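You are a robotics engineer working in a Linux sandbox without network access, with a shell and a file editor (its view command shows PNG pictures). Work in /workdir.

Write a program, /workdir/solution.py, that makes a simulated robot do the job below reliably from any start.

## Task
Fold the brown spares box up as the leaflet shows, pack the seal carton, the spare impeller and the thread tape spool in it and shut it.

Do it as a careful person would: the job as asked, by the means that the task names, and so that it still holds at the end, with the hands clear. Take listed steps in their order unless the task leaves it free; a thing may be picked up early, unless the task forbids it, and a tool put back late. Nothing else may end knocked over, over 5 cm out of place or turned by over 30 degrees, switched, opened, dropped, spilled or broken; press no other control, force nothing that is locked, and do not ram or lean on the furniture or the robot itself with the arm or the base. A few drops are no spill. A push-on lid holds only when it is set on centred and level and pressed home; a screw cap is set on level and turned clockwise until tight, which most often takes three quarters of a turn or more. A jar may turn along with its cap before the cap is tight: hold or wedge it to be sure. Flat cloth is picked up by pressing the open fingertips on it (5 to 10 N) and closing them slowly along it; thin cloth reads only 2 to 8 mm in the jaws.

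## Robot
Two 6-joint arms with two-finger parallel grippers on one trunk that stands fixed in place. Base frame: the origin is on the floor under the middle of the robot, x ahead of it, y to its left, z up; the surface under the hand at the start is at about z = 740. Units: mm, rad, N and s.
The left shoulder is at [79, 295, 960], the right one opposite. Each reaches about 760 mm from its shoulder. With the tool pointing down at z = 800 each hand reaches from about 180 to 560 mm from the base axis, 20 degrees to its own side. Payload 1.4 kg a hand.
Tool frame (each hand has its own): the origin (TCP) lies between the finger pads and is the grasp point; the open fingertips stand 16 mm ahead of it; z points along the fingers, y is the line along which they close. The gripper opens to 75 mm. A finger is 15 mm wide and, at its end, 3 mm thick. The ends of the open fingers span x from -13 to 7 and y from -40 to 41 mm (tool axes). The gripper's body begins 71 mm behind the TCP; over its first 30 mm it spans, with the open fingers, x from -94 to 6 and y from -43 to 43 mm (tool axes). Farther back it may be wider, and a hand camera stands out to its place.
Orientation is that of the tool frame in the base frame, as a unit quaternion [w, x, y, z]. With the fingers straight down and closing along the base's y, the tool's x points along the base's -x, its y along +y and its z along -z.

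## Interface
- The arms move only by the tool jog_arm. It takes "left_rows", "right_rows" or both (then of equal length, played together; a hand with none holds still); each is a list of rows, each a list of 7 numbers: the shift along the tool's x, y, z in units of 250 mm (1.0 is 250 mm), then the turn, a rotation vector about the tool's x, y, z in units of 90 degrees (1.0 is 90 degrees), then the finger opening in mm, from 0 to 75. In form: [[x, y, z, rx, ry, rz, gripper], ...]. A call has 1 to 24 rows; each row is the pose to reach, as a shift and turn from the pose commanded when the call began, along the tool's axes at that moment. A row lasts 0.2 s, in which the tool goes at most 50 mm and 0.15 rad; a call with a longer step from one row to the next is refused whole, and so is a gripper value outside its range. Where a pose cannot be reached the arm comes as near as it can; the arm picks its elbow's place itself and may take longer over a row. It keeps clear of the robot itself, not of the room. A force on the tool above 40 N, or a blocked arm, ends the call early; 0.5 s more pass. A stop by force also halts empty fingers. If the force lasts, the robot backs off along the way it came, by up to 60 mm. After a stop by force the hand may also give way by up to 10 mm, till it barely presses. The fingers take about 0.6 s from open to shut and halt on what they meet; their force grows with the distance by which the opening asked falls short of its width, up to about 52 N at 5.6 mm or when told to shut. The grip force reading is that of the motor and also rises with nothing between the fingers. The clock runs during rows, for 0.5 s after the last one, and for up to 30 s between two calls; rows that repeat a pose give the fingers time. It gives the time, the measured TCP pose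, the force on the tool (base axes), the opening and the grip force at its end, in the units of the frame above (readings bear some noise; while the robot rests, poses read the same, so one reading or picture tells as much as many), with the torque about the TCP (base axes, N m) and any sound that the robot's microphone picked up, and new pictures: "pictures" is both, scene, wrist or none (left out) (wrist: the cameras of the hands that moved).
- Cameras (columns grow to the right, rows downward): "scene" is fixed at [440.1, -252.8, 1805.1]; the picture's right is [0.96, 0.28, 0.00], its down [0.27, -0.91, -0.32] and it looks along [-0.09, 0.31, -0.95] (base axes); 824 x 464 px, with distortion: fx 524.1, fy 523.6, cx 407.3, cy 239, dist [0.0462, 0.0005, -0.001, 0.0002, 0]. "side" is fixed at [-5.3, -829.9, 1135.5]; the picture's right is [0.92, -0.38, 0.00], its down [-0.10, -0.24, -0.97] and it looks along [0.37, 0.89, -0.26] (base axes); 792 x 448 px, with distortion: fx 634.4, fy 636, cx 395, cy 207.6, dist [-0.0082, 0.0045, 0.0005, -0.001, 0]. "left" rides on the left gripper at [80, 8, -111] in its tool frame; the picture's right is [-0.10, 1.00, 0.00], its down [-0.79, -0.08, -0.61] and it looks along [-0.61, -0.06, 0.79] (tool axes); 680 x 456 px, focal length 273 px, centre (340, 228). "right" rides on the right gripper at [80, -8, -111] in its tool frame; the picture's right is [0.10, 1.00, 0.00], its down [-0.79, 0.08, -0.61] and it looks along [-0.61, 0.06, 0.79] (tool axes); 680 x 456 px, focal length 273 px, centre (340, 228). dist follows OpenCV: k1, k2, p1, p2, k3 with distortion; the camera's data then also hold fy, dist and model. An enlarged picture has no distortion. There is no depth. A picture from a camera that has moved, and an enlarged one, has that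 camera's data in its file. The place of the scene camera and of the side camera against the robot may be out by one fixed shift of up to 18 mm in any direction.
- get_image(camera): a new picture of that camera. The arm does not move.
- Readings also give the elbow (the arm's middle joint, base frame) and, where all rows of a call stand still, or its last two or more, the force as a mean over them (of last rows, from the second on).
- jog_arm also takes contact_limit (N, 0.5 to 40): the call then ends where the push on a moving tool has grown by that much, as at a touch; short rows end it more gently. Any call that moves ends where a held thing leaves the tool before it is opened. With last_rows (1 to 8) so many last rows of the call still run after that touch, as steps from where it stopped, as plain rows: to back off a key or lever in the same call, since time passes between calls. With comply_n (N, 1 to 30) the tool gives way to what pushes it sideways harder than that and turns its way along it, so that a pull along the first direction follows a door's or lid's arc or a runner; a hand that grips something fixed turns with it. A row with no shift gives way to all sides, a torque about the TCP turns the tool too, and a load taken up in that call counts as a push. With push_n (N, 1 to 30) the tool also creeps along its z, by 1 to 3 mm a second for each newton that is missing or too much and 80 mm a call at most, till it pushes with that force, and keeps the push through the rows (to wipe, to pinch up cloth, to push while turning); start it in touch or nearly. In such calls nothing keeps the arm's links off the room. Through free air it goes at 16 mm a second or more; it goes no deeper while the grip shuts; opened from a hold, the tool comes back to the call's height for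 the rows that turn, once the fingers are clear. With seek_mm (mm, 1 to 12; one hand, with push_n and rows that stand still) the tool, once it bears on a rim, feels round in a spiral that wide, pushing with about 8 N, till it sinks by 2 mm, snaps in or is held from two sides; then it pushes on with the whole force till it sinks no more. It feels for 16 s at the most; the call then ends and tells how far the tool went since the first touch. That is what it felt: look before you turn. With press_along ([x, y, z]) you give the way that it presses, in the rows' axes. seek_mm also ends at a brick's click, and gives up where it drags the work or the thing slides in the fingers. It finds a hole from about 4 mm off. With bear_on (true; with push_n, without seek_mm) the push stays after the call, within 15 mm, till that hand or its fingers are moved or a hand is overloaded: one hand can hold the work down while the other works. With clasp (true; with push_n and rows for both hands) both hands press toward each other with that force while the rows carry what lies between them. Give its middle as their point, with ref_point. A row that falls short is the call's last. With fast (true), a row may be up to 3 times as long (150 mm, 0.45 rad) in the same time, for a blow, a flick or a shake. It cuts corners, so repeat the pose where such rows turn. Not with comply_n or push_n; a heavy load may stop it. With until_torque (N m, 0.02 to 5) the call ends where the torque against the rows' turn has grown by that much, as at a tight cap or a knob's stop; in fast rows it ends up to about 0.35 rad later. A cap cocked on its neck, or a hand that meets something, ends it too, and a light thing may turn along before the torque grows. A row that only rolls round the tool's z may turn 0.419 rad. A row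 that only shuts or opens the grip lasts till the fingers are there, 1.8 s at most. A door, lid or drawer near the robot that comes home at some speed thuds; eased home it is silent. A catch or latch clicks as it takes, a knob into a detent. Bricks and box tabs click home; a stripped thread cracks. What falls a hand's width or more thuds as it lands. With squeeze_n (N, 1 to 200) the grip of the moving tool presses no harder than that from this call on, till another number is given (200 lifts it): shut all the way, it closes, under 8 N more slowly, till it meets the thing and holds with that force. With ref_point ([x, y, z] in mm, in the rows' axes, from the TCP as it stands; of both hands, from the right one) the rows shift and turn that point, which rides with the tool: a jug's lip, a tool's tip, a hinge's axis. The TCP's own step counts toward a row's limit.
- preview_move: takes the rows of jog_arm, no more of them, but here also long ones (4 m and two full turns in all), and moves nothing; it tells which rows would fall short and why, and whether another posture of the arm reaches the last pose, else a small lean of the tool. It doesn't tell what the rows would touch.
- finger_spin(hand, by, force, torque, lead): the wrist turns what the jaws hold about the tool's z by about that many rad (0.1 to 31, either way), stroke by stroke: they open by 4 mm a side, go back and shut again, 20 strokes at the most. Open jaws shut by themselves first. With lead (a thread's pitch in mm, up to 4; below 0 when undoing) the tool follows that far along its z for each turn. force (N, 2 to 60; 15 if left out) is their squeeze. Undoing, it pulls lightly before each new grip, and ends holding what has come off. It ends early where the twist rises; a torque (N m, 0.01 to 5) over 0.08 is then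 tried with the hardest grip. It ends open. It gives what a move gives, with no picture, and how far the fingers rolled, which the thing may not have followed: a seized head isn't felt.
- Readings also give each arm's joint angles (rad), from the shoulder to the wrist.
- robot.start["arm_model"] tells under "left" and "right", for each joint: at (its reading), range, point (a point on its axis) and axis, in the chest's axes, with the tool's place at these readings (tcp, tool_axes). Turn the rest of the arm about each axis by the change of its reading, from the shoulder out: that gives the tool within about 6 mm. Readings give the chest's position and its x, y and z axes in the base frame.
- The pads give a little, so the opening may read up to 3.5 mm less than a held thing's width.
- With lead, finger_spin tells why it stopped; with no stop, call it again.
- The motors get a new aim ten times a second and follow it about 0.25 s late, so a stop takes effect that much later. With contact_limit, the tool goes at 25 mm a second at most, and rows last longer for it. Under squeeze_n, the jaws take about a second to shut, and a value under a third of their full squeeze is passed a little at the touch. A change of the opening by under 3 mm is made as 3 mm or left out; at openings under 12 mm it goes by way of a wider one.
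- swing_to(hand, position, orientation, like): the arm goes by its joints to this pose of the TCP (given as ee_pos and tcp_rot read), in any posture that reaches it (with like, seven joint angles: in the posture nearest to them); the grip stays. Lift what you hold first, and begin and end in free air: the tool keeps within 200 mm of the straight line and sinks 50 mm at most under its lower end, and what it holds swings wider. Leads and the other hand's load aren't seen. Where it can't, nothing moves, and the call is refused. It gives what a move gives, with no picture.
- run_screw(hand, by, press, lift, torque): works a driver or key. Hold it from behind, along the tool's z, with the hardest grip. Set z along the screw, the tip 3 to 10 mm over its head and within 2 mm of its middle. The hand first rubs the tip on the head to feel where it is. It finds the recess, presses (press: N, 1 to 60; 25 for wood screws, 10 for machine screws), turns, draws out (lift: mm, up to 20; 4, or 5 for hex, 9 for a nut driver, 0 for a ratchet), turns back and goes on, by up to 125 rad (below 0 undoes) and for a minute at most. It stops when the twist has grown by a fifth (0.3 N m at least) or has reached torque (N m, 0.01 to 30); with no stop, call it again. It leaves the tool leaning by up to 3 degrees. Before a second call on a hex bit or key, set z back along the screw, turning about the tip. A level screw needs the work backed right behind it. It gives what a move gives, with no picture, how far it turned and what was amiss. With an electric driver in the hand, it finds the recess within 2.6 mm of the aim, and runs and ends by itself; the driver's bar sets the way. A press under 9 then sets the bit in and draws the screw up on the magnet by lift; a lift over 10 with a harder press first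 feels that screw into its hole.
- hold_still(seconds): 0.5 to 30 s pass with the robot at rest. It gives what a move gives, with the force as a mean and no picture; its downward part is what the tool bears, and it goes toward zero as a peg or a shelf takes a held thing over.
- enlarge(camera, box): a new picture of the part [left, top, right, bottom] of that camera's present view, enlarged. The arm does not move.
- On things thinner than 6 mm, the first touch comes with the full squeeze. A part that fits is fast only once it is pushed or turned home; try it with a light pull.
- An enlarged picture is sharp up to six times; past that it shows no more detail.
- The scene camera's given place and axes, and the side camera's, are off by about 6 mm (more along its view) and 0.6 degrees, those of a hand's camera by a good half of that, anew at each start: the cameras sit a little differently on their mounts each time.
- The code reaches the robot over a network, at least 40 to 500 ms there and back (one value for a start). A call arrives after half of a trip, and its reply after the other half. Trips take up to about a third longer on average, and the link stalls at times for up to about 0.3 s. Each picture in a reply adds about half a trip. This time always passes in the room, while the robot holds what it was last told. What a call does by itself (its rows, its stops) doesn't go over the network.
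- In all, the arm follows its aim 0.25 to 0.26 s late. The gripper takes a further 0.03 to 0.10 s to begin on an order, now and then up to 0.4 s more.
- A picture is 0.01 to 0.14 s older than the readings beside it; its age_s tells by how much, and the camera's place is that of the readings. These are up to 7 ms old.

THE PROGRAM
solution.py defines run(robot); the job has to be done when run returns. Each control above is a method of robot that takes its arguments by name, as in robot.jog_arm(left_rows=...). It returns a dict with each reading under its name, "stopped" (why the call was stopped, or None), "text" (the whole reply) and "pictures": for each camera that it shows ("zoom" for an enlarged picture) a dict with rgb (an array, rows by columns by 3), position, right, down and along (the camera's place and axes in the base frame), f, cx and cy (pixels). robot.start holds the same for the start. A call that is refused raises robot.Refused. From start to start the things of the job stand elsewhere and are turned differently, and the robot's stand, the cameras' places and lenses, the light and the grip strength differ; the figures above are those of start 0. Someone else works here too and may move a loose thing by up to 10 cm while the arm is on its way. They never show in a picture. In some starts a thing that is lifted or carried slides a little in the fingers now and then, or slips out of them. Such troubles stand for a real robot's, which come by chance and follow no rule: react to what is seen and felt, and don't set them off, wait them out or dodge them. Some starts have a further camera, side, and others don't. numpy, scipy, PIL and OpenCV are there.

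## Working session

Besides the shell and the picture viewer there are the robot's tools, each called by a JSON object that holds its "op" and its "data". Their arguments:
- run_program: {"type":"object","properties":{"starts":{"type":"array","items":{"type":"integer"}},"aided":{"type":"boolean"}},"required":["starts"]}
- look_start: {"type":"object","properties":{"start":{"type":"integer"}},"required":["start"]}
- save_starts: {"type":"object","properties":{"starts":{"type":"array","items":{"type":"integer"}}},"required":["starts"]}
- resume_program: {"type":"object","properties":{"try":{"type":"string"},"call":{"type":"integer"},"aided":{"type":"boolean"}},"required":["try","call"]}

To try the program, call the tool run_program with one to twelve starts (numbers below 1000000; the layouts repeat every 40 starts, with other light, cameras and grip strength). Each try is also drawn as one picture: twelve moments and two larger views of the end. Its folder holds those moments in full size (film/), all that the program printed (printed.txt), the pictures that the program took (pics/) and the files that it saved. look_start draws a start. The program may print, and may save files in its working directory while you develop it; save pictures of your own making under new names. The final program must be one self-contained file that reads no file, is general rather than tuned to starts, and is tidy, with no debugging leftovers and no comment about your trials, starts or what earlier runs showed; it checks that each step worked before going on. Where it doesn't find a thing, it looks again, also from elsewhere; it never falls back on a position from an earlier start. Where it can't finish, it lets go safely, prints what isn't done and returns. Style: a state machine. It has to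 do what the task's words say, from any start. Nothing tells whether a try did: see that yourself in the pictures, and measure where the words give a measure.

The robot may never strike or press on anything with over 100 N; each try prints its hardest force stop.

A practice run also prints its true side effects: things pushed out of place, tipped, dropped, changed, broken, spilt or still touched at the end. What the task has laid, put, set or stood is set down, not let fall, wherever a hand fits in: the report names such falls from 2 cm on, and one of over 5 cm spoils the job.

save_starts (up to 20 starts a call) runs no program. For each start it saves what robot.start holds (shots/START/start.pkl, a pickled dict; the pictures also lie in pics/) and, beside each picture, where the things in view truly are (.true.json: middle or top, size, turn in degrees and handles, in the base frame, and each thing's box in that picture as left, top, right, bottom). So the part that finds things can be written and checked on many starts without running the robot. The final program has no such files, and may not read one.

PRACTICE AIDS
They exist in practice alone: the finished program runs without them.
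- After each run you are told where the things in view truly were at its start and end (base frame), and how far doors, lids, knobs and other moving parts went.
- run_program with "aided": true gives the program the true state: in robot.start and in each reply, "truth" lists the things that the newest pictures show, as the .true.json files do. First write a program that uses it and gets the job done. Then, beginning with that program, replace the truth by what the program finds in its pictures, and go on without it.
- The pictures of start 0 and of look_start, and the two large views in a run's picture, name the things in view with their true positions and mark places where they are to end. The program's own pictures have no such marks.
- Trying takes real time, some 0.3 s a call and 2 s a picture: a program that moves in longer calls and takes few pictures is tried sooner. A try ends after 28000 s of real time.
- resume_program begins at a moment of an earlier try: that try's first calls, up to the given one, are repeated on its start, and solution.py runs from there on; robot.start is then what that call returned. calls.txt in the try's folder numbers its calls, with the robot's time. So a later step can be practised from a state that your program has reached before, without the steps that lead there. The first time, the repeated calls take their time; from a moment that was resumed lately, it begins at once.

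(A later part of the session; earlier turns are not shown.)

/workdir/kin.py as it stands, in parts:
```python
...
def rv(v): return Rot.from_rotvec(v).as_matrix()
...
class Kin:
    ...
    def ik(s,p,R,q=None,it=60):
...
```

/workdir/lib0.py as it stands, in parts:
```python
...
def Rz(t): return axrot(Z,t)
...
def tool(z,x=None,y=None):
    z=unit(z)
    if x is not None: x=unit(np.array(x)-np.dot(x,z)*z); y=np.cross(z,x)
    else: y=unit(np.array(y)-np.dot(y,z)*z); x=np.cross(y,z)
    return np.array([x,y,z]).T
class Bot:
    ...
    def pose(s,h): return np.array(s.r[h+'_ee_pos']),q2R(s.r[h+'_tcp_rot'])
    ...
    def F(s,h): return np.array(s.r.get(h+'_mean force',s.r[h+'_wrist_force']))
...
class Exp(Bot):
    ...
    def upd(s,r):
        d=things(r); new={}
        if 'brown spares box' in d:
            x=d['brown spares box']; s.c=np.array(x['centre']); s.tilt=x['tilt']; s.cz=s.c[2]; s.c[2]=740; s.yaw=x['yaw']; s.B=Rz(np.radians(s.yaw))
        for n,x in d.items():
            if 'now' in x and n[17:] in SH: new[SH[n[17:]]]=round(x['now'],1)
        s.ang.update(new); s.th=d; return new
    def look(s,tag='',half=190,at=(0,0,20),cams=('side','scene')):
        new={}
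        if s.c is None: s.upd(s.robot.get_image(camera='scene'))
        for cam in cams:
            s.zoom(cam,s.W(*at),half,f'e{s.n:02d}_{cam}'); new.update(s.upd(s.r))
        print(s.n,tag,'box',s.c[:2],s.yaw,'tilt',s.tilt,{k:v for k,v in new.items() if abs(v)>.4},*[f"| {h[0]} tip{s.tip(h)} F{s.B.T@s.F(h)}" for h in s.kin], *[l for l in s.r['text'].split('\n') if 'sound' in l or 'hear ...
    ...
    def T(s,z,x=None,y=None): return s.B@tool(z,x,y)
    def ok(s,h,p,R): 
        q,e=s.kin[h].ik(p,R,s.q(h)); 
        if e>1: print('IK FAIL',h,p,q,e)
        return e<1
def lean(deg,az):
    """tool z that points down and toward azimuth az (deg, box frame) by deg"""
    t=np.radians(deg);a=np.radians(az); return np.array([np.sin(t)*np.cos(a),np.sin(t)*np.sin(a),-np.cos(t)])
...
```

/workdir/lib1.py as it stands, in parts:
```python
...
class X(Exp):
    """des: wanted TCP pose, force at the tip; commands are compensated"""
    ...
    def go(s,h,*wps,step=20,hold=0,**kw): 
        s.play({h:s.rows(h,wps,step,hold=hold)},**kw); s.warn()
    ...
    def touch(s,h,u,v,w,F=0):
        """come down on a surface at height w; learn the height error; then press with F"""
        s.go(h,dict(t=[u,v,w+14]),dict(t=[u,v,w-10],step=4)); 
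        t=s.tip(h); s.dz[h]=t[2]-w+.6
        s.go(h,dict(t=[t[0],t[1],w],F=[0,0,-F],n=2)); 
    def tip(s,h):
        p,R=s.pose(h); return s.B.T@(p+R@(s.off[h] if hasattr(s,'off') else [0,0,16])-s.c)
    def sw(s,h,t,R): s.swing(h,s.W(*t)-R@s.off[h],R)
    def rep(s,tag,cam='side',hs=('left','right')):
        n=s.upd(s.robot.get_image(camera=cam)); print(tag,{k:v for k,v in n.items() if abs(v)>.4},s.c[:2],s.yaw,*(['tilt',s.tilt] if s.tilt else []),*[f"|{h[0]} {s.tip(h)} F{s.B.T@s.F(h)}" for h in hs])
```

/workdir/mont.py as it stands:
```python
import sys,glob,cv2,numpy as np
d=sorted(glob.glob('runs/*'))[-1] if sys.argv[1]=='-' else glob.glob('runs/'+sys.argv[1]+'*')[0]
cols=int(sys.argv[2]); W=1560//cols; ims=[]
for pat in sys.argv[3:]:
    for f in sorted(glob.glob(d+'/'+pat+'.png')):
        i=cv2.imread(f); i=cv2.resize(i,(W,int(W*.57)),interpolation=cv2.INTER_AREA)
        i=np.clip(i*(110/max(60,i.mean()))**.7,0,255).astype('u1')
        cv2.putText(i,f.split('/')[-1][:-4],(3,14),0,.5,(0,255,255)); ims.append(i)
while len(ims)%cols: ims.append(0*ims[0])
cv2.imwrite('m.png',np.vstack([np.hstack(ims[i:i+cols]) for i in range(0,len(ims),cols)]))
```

View /workdir/m.png

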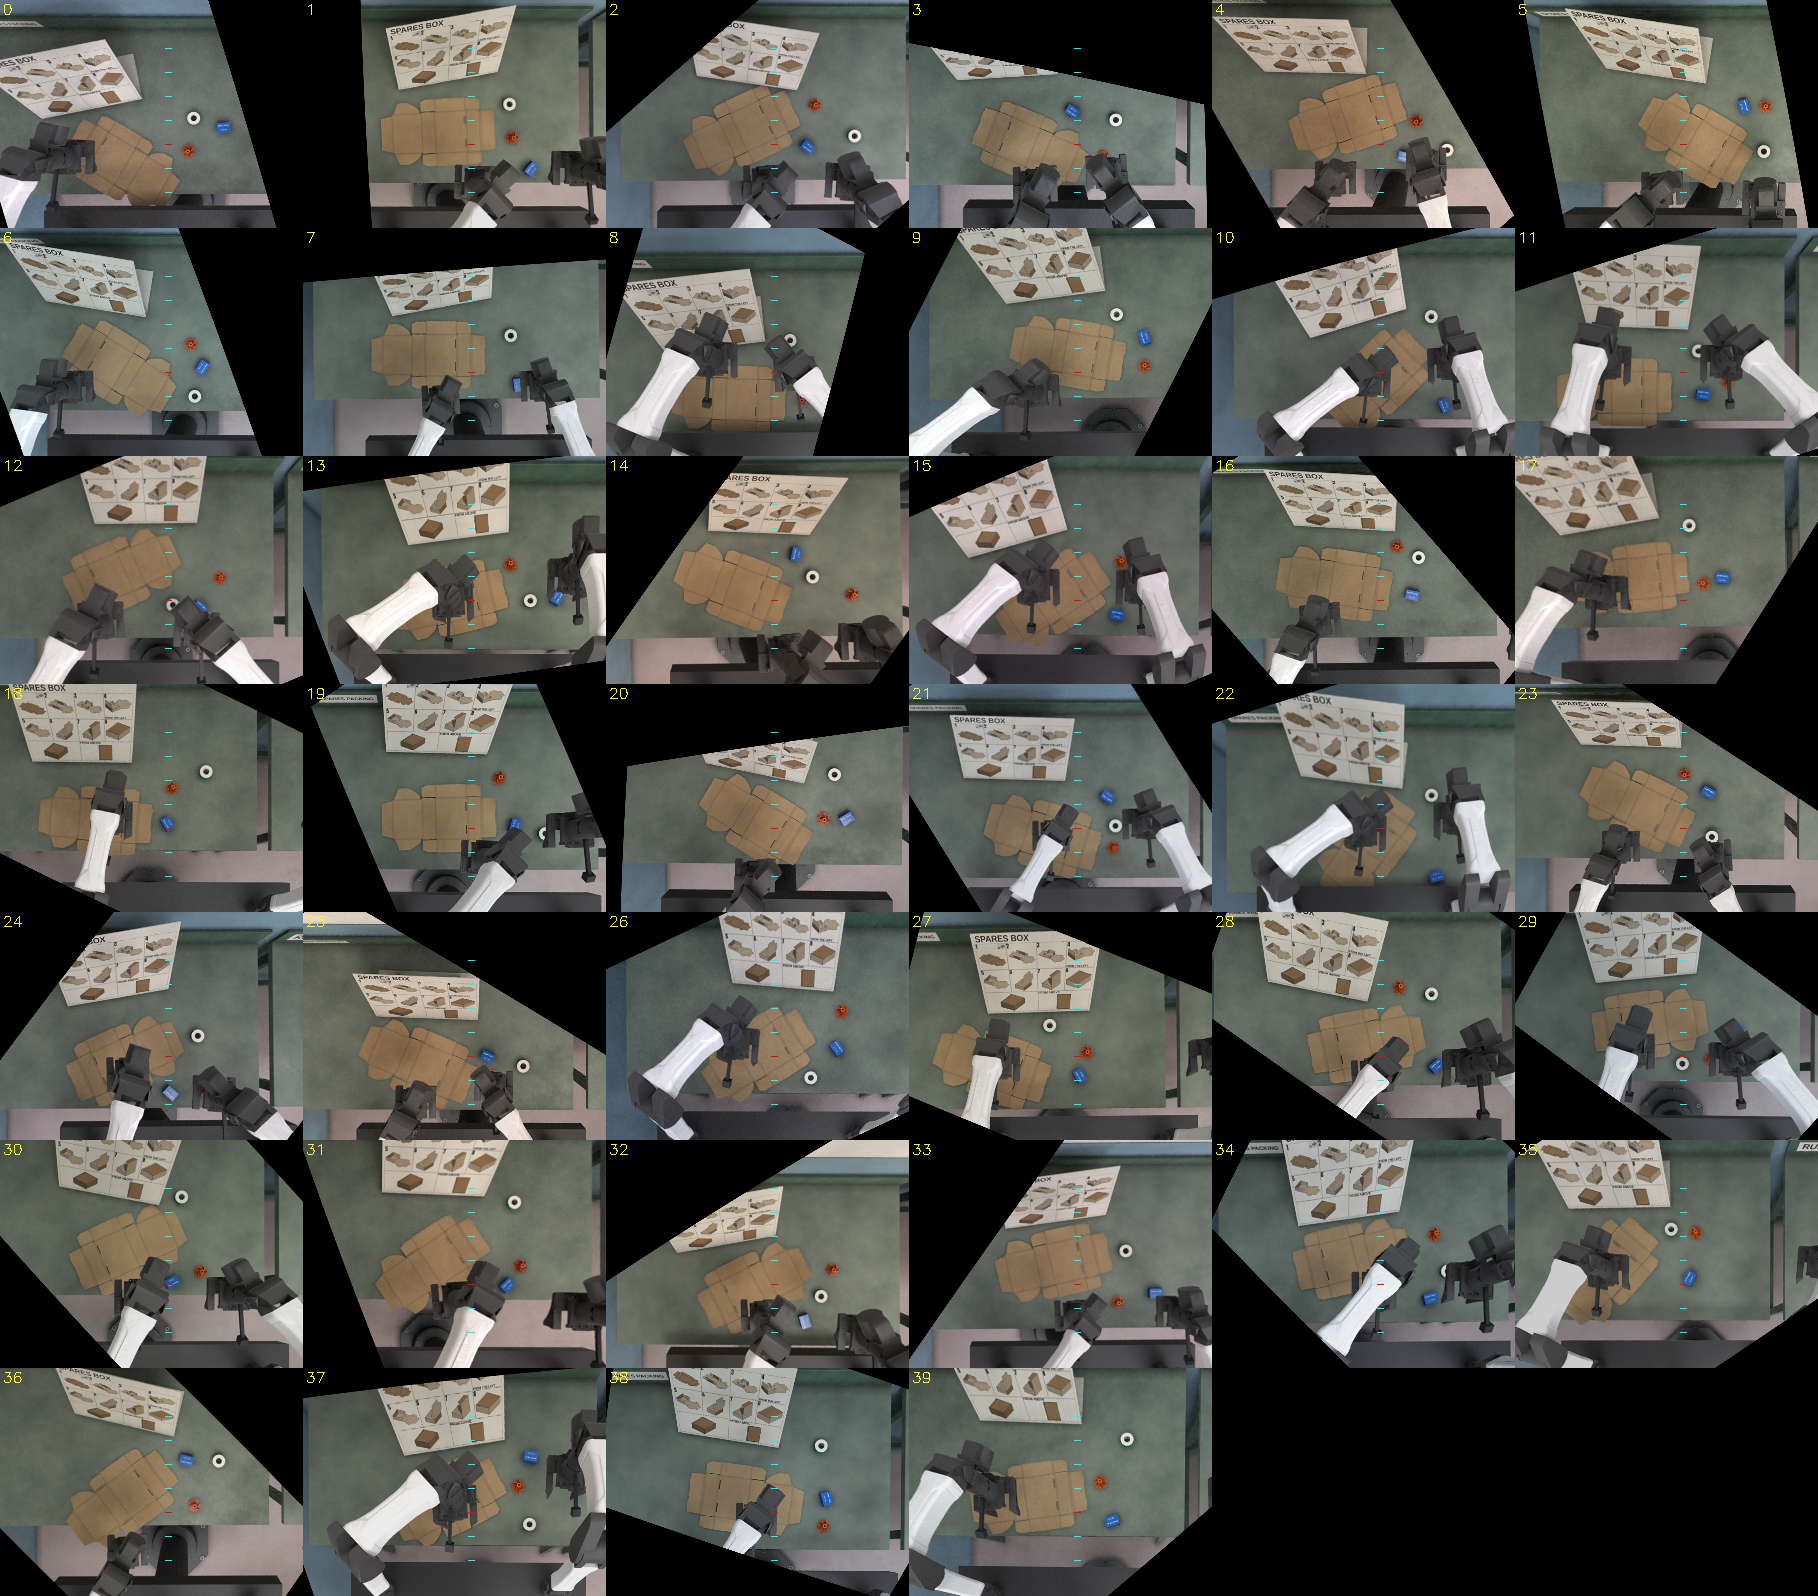

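```bash
cd /workdir
cat > scan.py <<'E'
from lib0 import *
st=pickle.load(open('shots/0/start.pkl','rb')); K={h:Kin(st,h) for h in('left','right')}
def ikm(h,p,R):
    k=K[h]; b=np.array([60,300 if h=='left' else -300]); az=np.arctan2(*(p[:2]-b)[::-1])
    q,e=k.ik(p,R,[-az,.9,1.6,.6,1.57,0.],100)
    return q,e,np.minimum(q-k.rng[:,0],k.rng[:,1]-q)
if __name__=='__main__':
  for yaw in (0,15,30):
    for cy in (0,60):
      s=f'yaw {yaw} cy {cy}: '
      for ph in (0,15,30,40):
        B=Rz(np.radians(yaw)); R=B@rv([0,np.radians(12),0])@tool(lean(ph,-90),x=[0,1,0]); ok=[]
        for cx in range(300,520,10):
            p=np.array([cx,cy,740])+B@[148,20,0]-R@[0,38*np.sign((B.T@R)[0,1]),16]
            q,e,m=ikm('left',p,R)
            if e<1 and m.min()>.08 and q[2]>.6: ok.append(cx)
        s+=f' ph{ph}:{ok[-1] if ok else None}'
      print(s,q.round(2))
E
python3 scan.py
```

```text
yaw 0 cy 0:  ph0:310 ph15:350 ph30:390 ph40:410 [ 0.3  1.6  0.1  1.3  0.8 -1.1]
yaw 0 cy 60:  ph0:350 ph15:380 ph30:410 ph40:420 [ 0.2  1.6  0.2  1.4  0.8 -1.2]
yaw 15 cy 0:  ph0:340 ph15:390 ph30:440 ph40:460 [ 0.3  1.6  0.1  1.1  0.9 -0.8]
yaw 15 cy 60:  ph0:370 ph15:410 ph30:450 ph40:470 [ 0.2  1.5  0.2  1.2  0.9 -1. ]
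yaw 30 cy 0:  ph0:370 ph15:430 ph30:490 ph40:510 [ 0.3  1.2  0.9  0.6  1.  -0.6]
yaw 30 cy 60:  ph0:400 ph15:450 ph30:500 ph40:510 [ 0.1  1.2  0.9  0.7  0.9 -0.7]
```

```bash
cd /workdir && cat > solution.py <<'E'
import sys; sys.path.insert(0,'/workdir')
from lib1 import *
def run(robot):
    b=X(robot); V=15; L='left'; H='right'
    def RR(s): return b.B@rv([0,s*np.radians(12),0])@tool(lean(25,-90),x=[0,1,0])
    Rh=b.T(lean(30,90),x=[0,-1,0])
    b.sw(L,[-110,V+40,110],RR(-1)); b.sw(H,[0,-35,80],Rh)
    b.go(H,dict(t=[0,-35,25],g=0,n=4)); b.touch(H,0,-35,3,12)
    for s,n in ((-1,'L'),(1,'R')):
        R=RR(s); b.off[L]=np.array([0,s*np.sign((b.B.T@R)[0,1])*37.5,16.]); b.dz[L]=0
        b.go(L,dict(t=[s*150,V+20,90],R=R),dict(t=[s*150,V,25],g=75))
        b.touch(L,s*150,V,0,0); b.rep('table')
        b.go(L,dict(t=[s*122,V,-1.5],step=4),hold=1); b.rep('adv',hs=[L]); b.look(half=50,at=(s*130,V,5),cams=['side'])
        b.go(L,*[dict(t=[s*(86.5+55*np.cos(t)-19),V,55*np.sin(t)]) for t in np.radians([4,8,14,22,30])]); b.rep('30',hs=[L]); b.look(half=50,at=(s*130,V,15),cams=['side'])
        if b.ang[n]>10:
            for u,w in ((110,38),(95,40),(80,38),(70,36),(62,36),(55,34)):
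                b.go(L,dict(t=[s*u,V,w],g=30),step=10); b.rep(u,hs=[L])
            b.look(half=80,at=(s*70,V,30),cams=['side'])
            b.go(L,dict(t=[s*85,V,40]),dict(t=[s*85,V+20,100]),step=10); b.rep('off',hs=[L])
        else: b.go(L,dict(t=[s*130,V+20,100]))
    b.look()
E
python3 dry.py 13
```

```text
dry ok []
```

{"op": "run_program", "data": {"starts": [13], "aided": true}}

```text
start 13: the program ran to its end; ended at 32 s after 32 calls; force stops 0; side effects: sp box is still touched; picture: runs/022_start13/film.png
truly, at the start (base frame, mm): brown spares box middle [406.0, 45.0, 741.0], turned 13.0 degrees; seal carton middle [405.0, -351.0, 752.0], turned 149.0 degrees; brown spares box inside top [406.0, 47.0, 743.0], turned 13.0 degrees; spare impeller middle [544.0, -158.0, 751.0], turned 3.0 degrees; thread tape spool middle [392.0, -239.0, 749.0], turned 73.0 degrees; brown spares box left side middle [295.0, 19.0, 741.0], turned to -0.0 degrees (shut 90.0, open 0.0); brown spares box left back ear middle [274.0, 109.0, 741.0], turned to 0.0 degrees (shut 90.0, open 0.0); brown spares box left front ear middle [317.0, -71.0, 741.0], turned to -0.0 degrees (shut 90.0, open 0.0); brown spares box back wall middle [385.0, 137.0, 741.0], turned to -0.0 degrees (shut 90.0, open 0.0); brown spares box left lid wing middle [264.0, 203.0, 741.0], turned to 0.0 degrees (shut 90.0, open 0.0); brown spares box front wall middle [428.0, -47.0, 741.0], turned to -0.0 degrees (shut 90.0, open 0.0); brown spares box wall top middle [435.0, -77.0, 741.0], turned to -0.0 degrees (shut 90.0, open 0.0); brown spares box lid middle [364.0, 224.0, 741.0], turned to -0.0 degrees (shut 90.0, open 0.0); brown spares box inner wall middle [442.0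, -106.0, 741.0], turned to -0.0 degrees (shut 90.0, open 0.0); brown spares box right side middle [517.0, 71.0, 741.0], turned to -0.0 degrees (shut 90.0, open 0.0); brown spares box right back ear middle [496.0, 161.0, 741.0], turned to 0.0 degrees (shut 90.0, open 0.0)
truly, at the end (base frame, mm): brown spares box middle [406.0, 45.0, 741.0], turned 13.0 degrees; seal carton middle [405.0, -351.0, 752.0], turned 149.0 degrees; brown spares box inside top [406.0, 47.0, 743.0], turned 13.0 degrees; spare impeller middle [544.0, -158.0, 751.0], turned 3.0 degrees; thread tape spool middle [392.0, -239.0, 749.0], turned 73.0 degrees; brown spares box front wall middle [428.0, -47.0, 741.0], turned to 0.0 degrees (shut 90.0, open 0.0); brown spares box wall top middle [435.0, -77.0, 742.0], turned to -0.0 degrees (shut 90.0, open 0.0); brown spares box right side middle [518.0, 71.0, 742.0], turned to 1.3 degrees (shut 90.0, open 0.0); brown spares box right back ear middle [496.0, 162.0, 742.0], turned to 0.0 degrees (shut 90.0, open 0.0); brown spares box left side middle [295.0, 19.0, 742.0], turned to 0.8 degrees (shut 90.0, open 0.0); brown spares box inner wall middle [442.0, -106.0, 742.0], turned to -0.0 degrees (shut 90.0, open 0.0); brown spares box left front ear middle [317.0, -71.0, 742.0], turned to 0.0 degrees (shut 90.0, open 0.0); brown spares box back wall middle [385.0, 137.0, 741.0], turned to 0.0 degrees (shut 90.0, open 0.0); brown spares box right front ear middle [539.0, -19.0, 742.0], turned to 0.0 degrees (shut 90.0, open 0.0); brown spares box left back ear middle [274.0, 109.0, 742.0], turned to 0.0 degrees (shut 90.0, open 0.0); brown spares box right lid wing middle [463.0, 250.0, 741.0], turned to -0.0 degrees (shut 90.0, open 0.0)
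truly, parts that move: brown spares box left side turns from 90 (shut) to 0 (open) degrees: -0 at the start, -0 to 0.8 on the way, 0.8 at the end; brown spares box left back ear turns from 90 (shut) to 0 (open) degrees: 0 at the start, 0 to 0 on the way, 0 at the end; brown spares box left front ear turns from 90 (shut) to 0 (open) degrees: -0 at the start, -0 to -0 on the way, 0 at the end; brown spares box back wall turns from 90 (shut) to 0 (open) degrees: -0 at the start, -0 to -0 on the way, 0 at the end; brown spares box left lid wing turns from 90 (shut) to 0 (open) degrees: 0 at the start, 0 to 0 on the way, 0 at the end; brown spares box front wall turns from 90 (shut) to 0 (open) degrees: -0 at the start, -0 to -0 on the way, 0 at the end; brown spares box wall top turns from 90 (shut) to 0 (open) degrees: -0 at the start, -0 to -0 on the way, -0 at the end; brown spares box lid turns from 90 (shut) to 0 (open) degrees: -0 at the start, -0 to -0 on the way, -0 at the end
0  box [406.  45.] 13.0 tilt 0 {} | l tip[-132.8   31.1  197.3] F[-1.  -0.1 -0.6] | r tip[-153.3 -317.8  224.6] F[-0.8 -0.2 -0.3]
table {} [406.  45.] 13.0 |l [-151.    15.9    0.3] F[ 0.9 -0.6  1.1] |r [  0.  -38.3   0.1] F[-0.7 -0.1  9.9]
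adv {} [406.  45.] 13.0 |l [-141.1   17.    -0.1] F[-3.6  2.9  4.7]
1  box [406.  45.] 13.0 tilt 0 {} | l tip[-141.1   17.    -0.1] F[-3.6  2.9  4.7] | r tip[  0.1 -38.3   0.1] F[-0.4  0.9  9.1]
30 {'L': 0.8} [406.  45.] 13.0 |l [-128.5   21.7   22.4] F[-2.9  0.6 -2.5]
2  box [406.  45.] 13.0 tilt 0 {'L': 0.8} | l tip[-128.5   21.7   22.4] F[-2.9  0.6 -2.5] | r tip[  0.1 -38.3   0.2] F[-0.2  1.1  8.5]
table {'L': 0.8} [406.  45.] 13.0 |l [149.8  13.9   1.7] F[-2.7  0.9 -0.2] |r [  0.1 -38.3   0.1] F[-0.   0.3  8.8]
adv {'L': 0.8} [406.  45.] 13.0 |l [143.9  12.9   1.6] F[ 1.8 -0.6  0.1]
3  box [406.  45.] 13.0 tilt 0 {'L': 0.8} | l tip[143.9  12.9   1.6] F[ 1.8 -0.6  0.1] | r tip[  0.1 -38.3   0.1] F[-0.4 -0.2  7.6] left hand out of reach, approached as far as the arm can: row 4 (row 4: the arm would meet the other arm; short by 5.0 mm and 0.0 rad)
30 {'L': 0.8} [406.  45.] 13.0 |l [143.7  12.9   1.5] F[ 2.4 -1.1 -0.1]
4  box [406.  45.] 13.0 tilt 0 {'L': 0.8} | l tip[143.7  12.9   1.5] F[ 2.4 -1.1 -0.1] | r tip[  0.1 -38.3   0.1] F[-0.7  1.2  9.6] left hand out of reach, approached as far as the arm can: row 1 (row 1: the arm would meet the other arm; short by 10.0 mm and 0.0 rad)
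5  box [406.  45.] 13.0 tilt 0 {'R': 1.3, 'L': 0.8} | l tip[156.7  34.   70.5] F[-0.6  0.4 -1.1] | r tip[  0.1 -38.3   0.1] F[-1.5 -0.4  9. ]
```

```bash
cd /workdir && python3 mont.py 022 2 'e0[1-4]_side'
```

```text
(no output)
```

View /workdir/m.png

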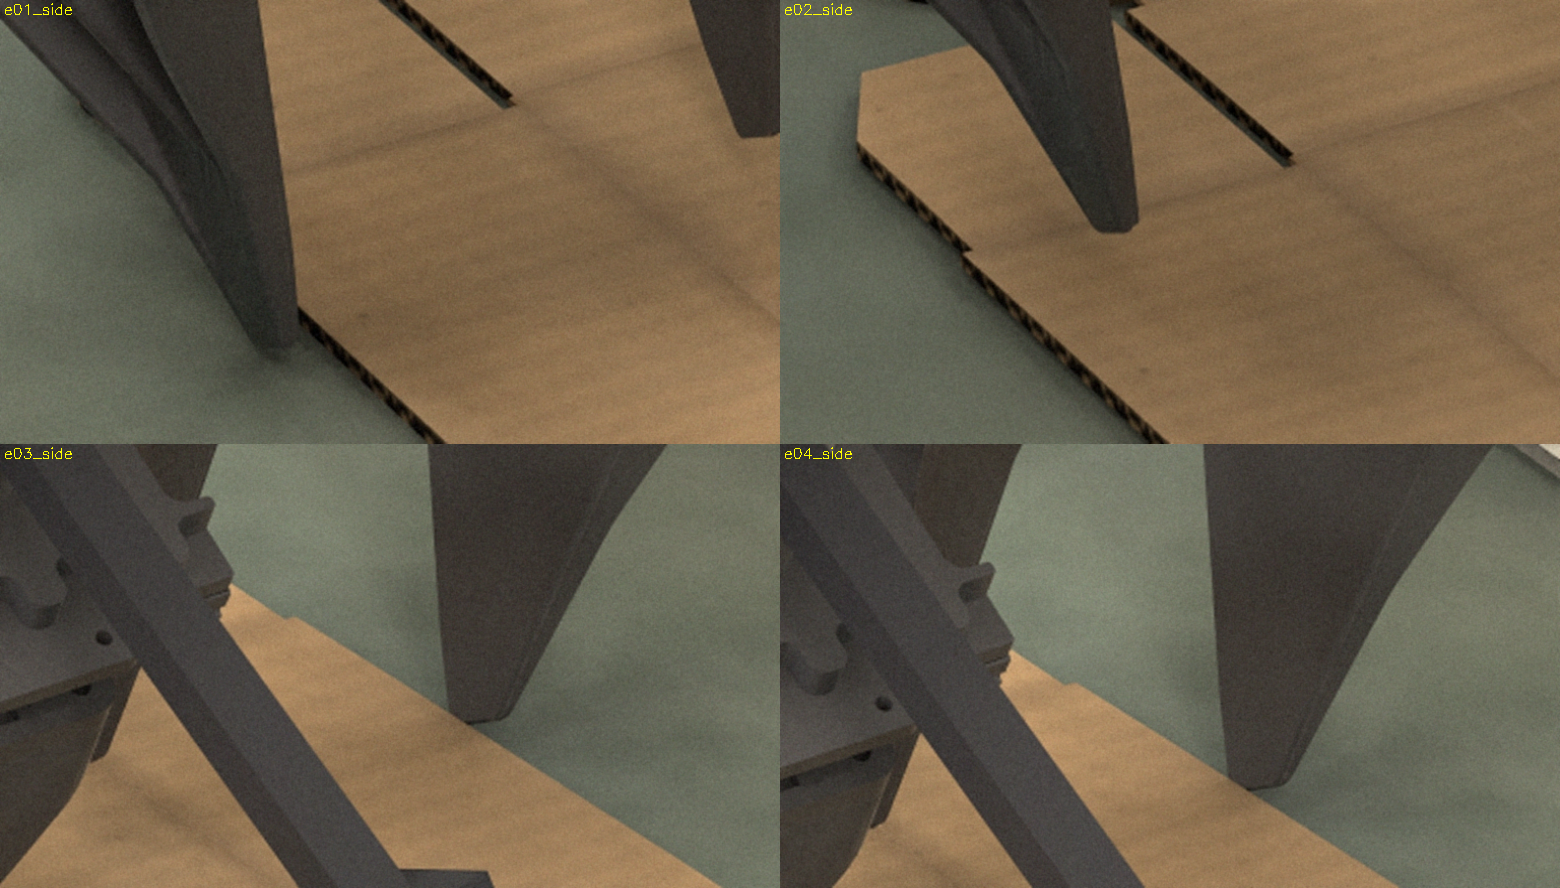

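```bash
cd /workdir
cat > solution.py <<'E'
import sys; sys.path.insert(0,'/workdir')
from lib1 import *
def run(robot):
    b=X(robot); V=0; L='left'; ph=25 if b.c[1]<200 else 0
    def RR(a): return b.B@rv([0,-np.radians(a),0])@tool(lean(ph,-90),x=[0,1,0])
    def M(): return (b.B.T@(b.r['left_moment']-np.cross(16*b.pose(L)[1][:,2]/1000,b.F(L))))[1]
    b.sw(L,[110,V,80],RR(0)); a0=-2; s=np.sign(-(b.B.T@RR(0))[0,1])
    for D,N,Mt in ((15,6,0),(15,4,0),(15,9,0),(20,6,.1),(20,9,.1),(20,12,.1),(15,6,.25),(15,6,-.2)):
        a=a0-2; b.off[L]=np.array([0,0,16.]); b.dz[L]=0
        b.go(L,dict(t=[110,V,25],R=RR(a),g=75,n=4),squeeze_n=200)
        b.touch(L,110,V,2,D); log=[]
        for i in range(14):
            m=M(); log.append(f'{a:.1f}:{m:.2f}')
            if m>Mt-.06: break
            d=np.clip((Mt-m)*2.2,.25,1); a+=d; b.go(L,dict(R=RR(a),t=[110,V,2]),hold=1)
        a0=a; print('D,N,Mt',D,N,Mt,'level',*log,b.F(L),b.tip(L)); log=[]
        for g in (69,65,61):
            b.go(L,dict(g=g,n=2)); log.append(f"{b.r['left_finger_gap']}/{b.r['left_gripper_force']}/{M():.2f}/{b.tip(L)[0]:.1f}")
        b.go(L,dict(g=50,n=3),squeeze_n=N); gap=b.r['left_finger_gap'];  log.append(f"{b.r['left_finger_gap']}/{b.r['left_gripper_force']}/{M():.2f}/{b.tip(L)[0]:.1f}")
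        b.off[L]=np.array([0,s*(gap/2+1),16.])
        b.go(L,dict(R=RR(a+15),n=5)); print('   ',*log,'->',b.r['left_finger_gap'],b.r['left_gripper_force']); b.rep('    tilt',hs=[L])
        b.go(L,dict(R=RR(a),n=3)); b.off[L]=np.array([0,0,16.]); b.go(L,dict(F=[0,0,0]),dict(t=[113,V,20]),step=10)
        b.go(L,dict(t=[125,V,15],g=0,n=4)); b.go(L,dict(t=[125,V,-2]),dict(t=[125,V,20])); b.upd(robot.get_image(camera='side'))
E
python3 dry.py 11; python3 dry.py 21
```

```text
dry ok []
dry ok []
```

{"op": "run_program", "data": {"starts": [11,21], "aided": true}}

```text
start 11: the program ran to its end; ended at 208 s after 138 calls; force stops 0; side effects: none; picture: runs/023_start11/film.png
truly, at the start (base frame, mm): brown spares box middle [313.0, 235.0, 741.0], turned -1.0 degrees; seal carton middle [301.0, -77.0, 752.0], turned -96.0 degrees; brown spares box inside top [313.0, 237.0, 743.0], turned -1.0 degrees; spare impeller middle [355.0, -182.0, 751.0], turned 112.0 degrees; thread tape spool middle [480.0, -58.0, 749.0], turned -35.0 degrees; brown spares box back wall middle [314.0, 330.0, 741.0], turned to -0.0 degrees (shut 90.0, open 0.0); brown spares box inner wall middle [311.0, 80.0, 741.0], turned to -0.0 degrees (shut 90.0, open 0.0); brown spares box left side middle [199.0, 236.0, 741.0], turned to -0.0 degrees (shut 90.0, open 0.0); brown spares box front wall middle [312.0, 141.0, 741.0], turned to -0.0 degrees (shut 90.0, open 0.0); brown spares box right side middle [427.0, 234.0, 741.0], turned to -0.0 degrees (shut 90.0, open 0.0); brown spares box left back ear middle [200.0, 329.0, 741.0], turned to 0.0 degrees (shut 90.0, open 0.0); brown spares box right back ear middle [428.0, 327.0, 741.0], turned to 0.0 degrees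 (shut 90.0, open 0.0); brown spares box wall top middle [312.0, 110.0, 741.0], turned to -0.0 degrees (shut 90.0, open 0.0); brown spares box left front ear middle [198.0, 144.0, 741.0], turned to -0.0 degrees (shut 90.0, open 0.0); brown spares box right front ear middle [426.0, 142.0, 741.0], turned to -0.0 degrees (shut 90.0, open 0.0); brown spares box lid middle [314.0, 419.0, 741.0], turned to -0.0 degrees (shut 90.0, open 0.0)
truly, at the end (base frame, mm): brown spares box middle [279.0, 242.0, 742.0], turned -5.0 degrees; seal carton middle [301.0, -77.0, 752.0], turned -96.0 degrees; brown spares box inside top [279.0, 243.0, 743.0], turned -5.0 degrees; spare impeller middle [355.0, -182.0, 751.0], turned 112.0 degrees; thread tape spool middle [480.0, -58.0, 749.0], turned -35.0 degrees; brown spares box right side middle [392.0, 232.0, 744.0], turned to 4.6 degrees (shut 90.0, open 0.0); brown spares box right back ear middle [400.0, 324.0, 744.0], turned to 0.1 degrees (shut 90.0, open 0.0); brown spares box right front ear middle [384.0, 139.0, 744.0], turned to 0.2 degrees (shut 90.0, open 0.0); brown spares box back wall middle [287.0, 336.0, 742.0], turned to -0.0 degrees (shut 90.0, open 0.0); brown spares box front wall middle [270.0, 148.0, 742.0], turned to 0.1 degrees (shut 90.0, open 0.0); brown spares box wall top middle [268.0, 117.0, 742.0], turned to -0.1 degrees (shut 90.0, open 0.0); brown spares box right lid wing middle [397.0, 418.0, 742.0], turned to 0.1 degrees (shut 90.0, open 0.0); brown spares box inner wall middle [265.0, 87.0, 742.0], turned to -0.0 degrees (shut 90.0, open 0.0); brown spares box lid middle [295.0, 424.0, 741.0], turned to 0.0 degrees (shut 90.0, open 0.0); brown spares box left side middle [165.0, 252.0, 741.0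], turned to -0.0 degrees (shut 90.0, open 0.0); leaflet middle [678.0, 189.0, 873.0], turned -92.0 degrees
truly, parts that move: brown spares box back wall turns from 90 (shut) to 0 (open) degrees: -0 at the start, -0 to 0.1 on the way, -0 at the end; brown spares box inner wall turns from 90 (shut) to 0 (open) degrees: -0 at the start, -0 to -0 on the way, -0 at the end; brown spares box left side turns from 90 (shut) to 0 (open) degrees: -0 at the start, -0 to -0 on the way, -0 at the end; brown spares box front wall turns from 90 (shut) to 0 (open) degrees: -0 at the start, -0 to 0.4 on the way, 0.1 at the end; brown spares box right side turns from 90 (shut) to 0 (open) degrees: -0 at the start, -0 to 22 on the way, 4.6 at the end; brown spares box left back ear turns from 90 (shut) to 0 (open) degrees: 0 at the start, 0 to 0.2 on the way, 0.2 at the end; brown spares box right back ear turns from 90 (shut) to 0 (open) degrees: 0 at the start, 0 to 0.2 on the way, 0.1 at the end; brown spares box wall top turns from 90 (shut) to 0 (open) degrees: -0 at the start, -0.1 to -0 on the way, -0.1 at the end
0  box [313. 235.] -1.0 tilt 0 {} | l tip[ -7.6  15.3 230.4] F[0.2 0.3 0.1] | r tip[  14.  -318.   197.3] F[-0.4 -0.4  0. ]
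D,N,Mt 15 6 0 level -4.0:-0.37 -3.2:-0.47 -2.2:-0.42 -1.3:-0.44 -0.3:-0.30 0.4:0.58 [ 3.   0.2 12. ] [109.3  -3.6  -0.6]
    69.1/1.9/0.27/107.0 66.7/8.1/0.29/106.6 61.4/3.7/0.42/107.5 58.9/7.8/0.44/108.1 -> 58.3 5.4
    tilt {'R': 17.2} [312. 235.] -1.0 |l [78.5 -4.6  1.6] F[ 2.  -0.9 14.4]
D,N,Mt 15 4 0 level -1.6:-0.40 -0.7:-0.42 0.2:0.39 [ 2.6 -0.3 12.9] [110.   -1.6  -0.8]
    69.4/3.6/0.19/109.2 66.7/7.1/0.52/108.7 62.0/6.6/0.47/109.8 62.0/6.5/0.39/109.7 -> 61.4 2.2
    tilt {'R': 18.5} [310. 236.] -1.0 |l [75.1 -2.8  1.5] F[ 2.1 -0.7 13.2]
D,N,Mt 15 9 0 level -1.8:-0.31 -1.2:-0.44 -0.2:-0.40 0.7:0.56 [ 2.7 -0.4 12. ] [109.1  -1.9  -0.8]
    68.5/0.0/0.57/106.7 67.3/9.8/0.46/106.1 62.0/3.1/0.36/107.2 59.2/6.5/0.37/107.7 -> 56.1 6.7
    tilt {'R': 16.9} [303. 237.] -2.0 |l [79.9 -2.   1.3] F[ 1.3 -1.  12.5]
D,N,Mt 20 6 0.1 level -1.3:-0.56 -0.3:-0.34 0.7:0.71 [ 3.6  0.5 16.2] [109.   -2.5  -1.3]
    68.5/0.1/0.70/106.4 67.0/8.8/0.58/105.6 62.6/7.5/0.60/106.5 62.6/7.9/0.59/106.4 -> 50.8 0.2
    tilt {'R': 4.3} [299. 238.] -2.0 |l [68.9 -3.1 -0.7] F[ 0.3 -1.3 17.7]
D,N,Mt 20 9 0.1 level -1.3:-0.57 -0.3:-0.53 0.7:0.73 [ 3.7  0.5 17. ] [108.8  -1.9  -1.3]
    68.8/1.6/0.52/106.3 67.6/14.5/0.67/106.2 61.7/5.6/0.57/107.6 61.7/5.4/0.56/107.5 -> 58.6 5.3
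    tilt {'R': 17.2} [298. 238.] -3.0 |l [76.7 -2.4  0.4] F[ 2.  -0.2 19.4]
D,N,Mt 20 12 0.1 level -1.3:-0.51 -0.3:-0.35 0.7:0.75 [ 4.3  0.2 17.8] [109.4  -2.4  -1.6]
    69.8/2.2/0.44/107.6 66.0/6.5/0.42/106.8 62.9/9.8/0.60/107.5 62.9/9.6/0.57/107.4 -> 61.1 10.0
    tilt {'R': 22.0} [294. 239.] -3.0 |l [74.4 -2.9  0.6] F[ 2.1 -0.8 18.4]
D,N,Mt 15 6 0.25 level -1.3:-0.34 -0.3:-0.43 0.7:0.60 [ 3.4 -0.5 12.8] [109.2  -1.6  -0.4]
    68.5/0.1/0.50/106.6 66.3/8.7/0.42/106.7 62.3/5.8/0.36/107.5 62.3/6.0/0.42/107.4 -> 51.1 0.0
    tilt {'R': 6.5} [286. 240.] -4.0 |l [73.8 -2.5  0.5] F[ 1.4 -0.6 13.3]
D,N,Mt 15 6 -0.2 level -1.3:-0.31 -1.1:-0.47 -0.5:-0.50 0.1:-0.28 0.4:-0.03 [ 1.1 -1.  13.7] [109.3  -1.7  -0.8]
    69.4/3.5/0.19/107.8 66.7/6.3/0.46/107.4 61.4/4.4/0.38/108.2 61.4/3.4/0.41/108.1 -> 54.6 4.2
    tilt {'R': 15.5} [284. 240.] -5.0 |l [79.4 -1.9  1. ] F[ 1.8  0.2 13.3]

start 21: the program ran to its end; ended at 197 s after 135 calls; force stops 0; side effects: none; picture: runs/023_start21/film.png
truly, at the start (base frame, mm): brown spares box middle [356.0, 90.0, 741.0], turned -17.0 degrees; seal carton middle [531.0, -127.0, 752.0], turned 56.0 degrees; brown spares box inside top [357.0, 91.0, 743.0], turned -17.0 degrees; spare impeller middle [320.0, -154.0, 751.0], turned -41.0 degrees; thread tape spool middle [411.0, -160.0, 749.0], turned -79.0 degrees; brown spares box left side middle [247.0, 122.0, 741.0], turned to -0.0 degrees (shut 90.0, open 0.0); brown spares box back wall middle [383.0, 180.0, 741.0], turned to -0.0 degrees (shut 90.0, open 0.0); brown spares box left back ear middle [274.0, 211.0, 741.0], turned to 0.0 degrees (shut 90.0, open 0.0); brown spares box front wall middle [329.0, -1.0, 741.0], turned to -0.0 degrees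 (shut 90.0, open 0.0); brown spares box inner wall middle [312.0, -60.0, 741.0], turned to -0.0 degrees (shut 90.0, open 0.0); brown spares box left front ear middle [221.0, 33.0, 741.0], turned to -0.0 degrees (shut 90.0, open 0.0); brown spares box wall top middle [321.0, -30.0, 741.0], turned to -0.0 degrees (shut 90.0, open 0.0); brown spares box right side middle [466.0, 57.0, 741.0], turned to -0.0 degrees (shut 90.0, open 0.0); brown spares box lid middle [409.0, 265.0, 741.0], turned to -0.0 degrees (shut 90.0, open 0.0); brown spares box left lid wing middle [312.0, 297.0, 741.0], turned to 0.0 degrees (shut 90.0, open 0.0); brown spares box right front ear middle [439.0, -32.0, 741.0], turned to -0.0 degrees (shut 90.0, open 0.0)
truly, at the end (base frame, mm): brown spares box middle [285.0, 126.0, 742.0], turned -22.0 degrees; seal carton middle [531.0, -127.0, 752.0], turned 56.0 degrees; brown spares box inside top [285.0, 127.0, 743.0], turned -22.0 degrees; spare impeller middle [320.0, -154.0, 751.0], turned -41.0 degrees; thread tape spool middle [411.0, -160.0, 749.0], turned -79.0 degrees; brown spares box right side middle [390.0, 82.0, 745.0], turned to 7.0 degrees (shut 90.0, open 0.0); brown spares box right back ear middle [425.0, 168.0, 745.0], turned to 0.1 degrees (shut 90.0, open 0.0); brown spares box right front ear middle [354.0, -3.0, 745.0], turned to 0.2 degrees (shut 90.0, open 0.0); brown spares box back wall middle [321.0, 213.0, 742.0], turned to -0.0 degrees (shut 90.0, open 0.0); brown spares box front wall middle [249.0, 39.0, 742.0], turned to 0.1 degrees (shut 90.0, open 0.0); brown spares box right lid wing middle [450.0, 259.0, 742.0], turned to 0.2 degrees (shut 90.0, open 0.0); brown spares box wall top middle [237.0,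 10.0, 742.0], turned to -0.0 degrees (shut 90.0, open 0.0); brown spares box inner wall middle [225.0, -18.0, 742.0], turned to -0.1 degrees (shut 90.0, open 0.0); brown spares box lid middle [355.0, 295.0, 742.0], turned to 0.0 degrees (shut 90.0, open 0.0); brown spares box left side middle [179.0, 169.0, 742.0], turned to 0.1 degrees (shut 90.0, open 0.0); brown spares box left back ear middle [215.0, 255.0, 742.0], turned to 0.4 degrees (shut 90.0, open 0.0)
truly, parts that move: brown spares box left side turns from 90 (shut) to 0 (open) degrees: -0 at the start, -0 to 0.1 on the way, 0.1 at the end; brown spares box back wall turns from 90 (shut) to 0 (open) degrees: -0 at the start, -0 to 0.3 on the way, -0 at the end; brown spares box left back ear turns from 90 (shut) to 0 (open) degrees: 0 at the start, 0 to 0.4 on the way, 0.4 at the end; brown spares box front wall turns from 90 (shut) to 0 (open) degrees: -0 at the start, -0 to 0.6 on the way, 0.1 at the end; brown spares box inner wall turns from 90 (shut) to 0 (open) degrees: -0 at the start, -0.1 to -0 on the way, -0.1 at the end; brown spares box left front ear turns from 90 (shut) to 0 (open) degrees: -0 at the start, -0 to -0 on the way, -0 at the end; brown spares box wall top turns from 90 (shut) to 0 (open) degrees: -0 at the start, -0 to -0 on the way, -0 at the end; brown spares box right side turns from 90 (shut) to 0 (open) degrees: -0 at the start, -0 to 23.6 on the way, 7 at the end
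0  box [356.  90.] -17.0 tilt 0 {} | l tip[-51.2  18.2 196.1] F[0.3 0.4 0.2] | r tip[  74.2 -258.9  196.1] F[ 1.2 -0.1 -0.5]
D,N,Mt 15 6 0 level -4.0:-0.45 -3.0:-0.50 -2.0:-0.20 -1.6:0.58 [ 4.2 -2.3 13.6] [110.1   2.3   3.3]
    68.8/0.3/0.38/107.8 65.8/4.5/0.33/108.1 60.6/0.1/0.45/109.6 59.0/7.6/0.30/109.7 -> 58.6 5.2
    tilt {'R': 17.3} [355.  90.] -17.0 |l [78.7  0.9  5. ] F[ 2.6 -1.1 12.8]
D,N,Mt 15 4 0 level -3.6:-0.44 -2.6:-0.53 -1.6:-0.30 -0.9:0.56 [ 3.5 -1.2 13. ] [108.7   2.1   3. ]
    69.4/0.1/0.56/106.7 66.6/6.6/0.32/106.8 60.5/0.1/0.41/108.2 54.4/8.5/0.38/109.7 -> 54.1 6.0
    tilt {'R': 18.7} [347.  94.] -17.0 |l [83.8  1.5  4.9] F[ 2.  -0.1 13.9]
D,N,Mt 15 9 0 level -2.9:-0.52 -1.9:-0.36 -1.2:0.52 [ 2.8 -0.5 12.2] [109.    2.1   3.3]
    69.4/2.1/0.34/106.9 66.1/4.4/0.37/107.6 61.4/2.0/0.41/108.7 56.6/7.3/0.35/109.6 -> 49.0 0.0
    tilt {'R': 4.2} [334. 100.] -18.0 |l [81.9  3.2  3.9] F[ 1.1  1.  13.2]
D,N,Mt 20 6 0.1 level -3.2:-0.62 -2.2:-0.31 -1.3:0.71 [ 3.7 -2.2 18.3] [108.3   3.3   2.2]
    68.9/0.0/0.69/106.6 67.3/12.4/0.59/106.6 62.2/4.2/0.46/107.6 62.2/4.7/0.48/107.5 -> 59.6 8.8
    tilt {'R': 20.7} [333. 101.] -18.0 |l [74.7  2.2  3.5] F[ 0.9 -1.3 20.3]
D,N,Mt 20 9 0.1 level -3.3:-0.66 -2.3:-0.66 -1.3:0.74 [ 3.5 -2.2 17.2] [107.6   2.8   2.3]
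    69.7/5.4/0.33/106.0 65.5/4.5/0.52/106.9 61.6/5.7/0.51/108.1 61.6/5.3/0.55/107.9 -> 59.0 8.5
    tilt {'R': 22.1, 'F': 0.6} [325. 104.] -19.0 |l [75.7  1.7  3.7] F[ 2.3 -1.1 18.6]
D,N,Mt 20 12 0.1 level -3.3:-0.64 -2.3:-0.66 -1.3:0.63 [ 1.9 -2.  16.6] [107.2   2.2   2.3]
    69.2/3.0/0.48/106.1 67.3/11.1/0.50/106.6 61.9/3.5/0.45/107.8 61.1/12.0/0.52/107.7 -> 60.2 7.7
    tilt {'R': 23.1} [315. 110.] -20.0 |l [75.2  1.6  4.2] F[ 2.1 -1.1 17.9]
D,N,Mt 15 6 0.25 level -3.3:-0.53 -2.3:-0.56 -1.3:0.41 [ 2.6 -0.8 13.2] [108.4   1.8   3.5]
    69.4/2.6/0.37/107.1 65.9/3.0/0.40/107.8 61.4/2.7/0.36/108.8 58.4/5.3/0.42/109.5 -> 51.4 12.1
    tilt {'R': 21.8} [301. 117.] -21.0 |l [83.   0.7  4.8] F[ 1.4 -0.3 14.9]
D,N,Mt 15 6 -0.2 level -3.3:-0.53 -2.5:-0.55 -1.8:-0.51 -1.1:-0.17 [ 0.  -0.3 14.5] [106.4   2.1   3.4]
    70.7/6.6/0.40/105.5 64.8/0.3/0.42/107.5 61.3/2.2/0.37/107.9 58.2/4.4/0.41/108.9 -> 55.3 7.6
    tilt {'R': 23.6} [291. 123.] -22.0 |l [80.1  1.4  5. ] F[ 1.8 -1.2 13.7]
```

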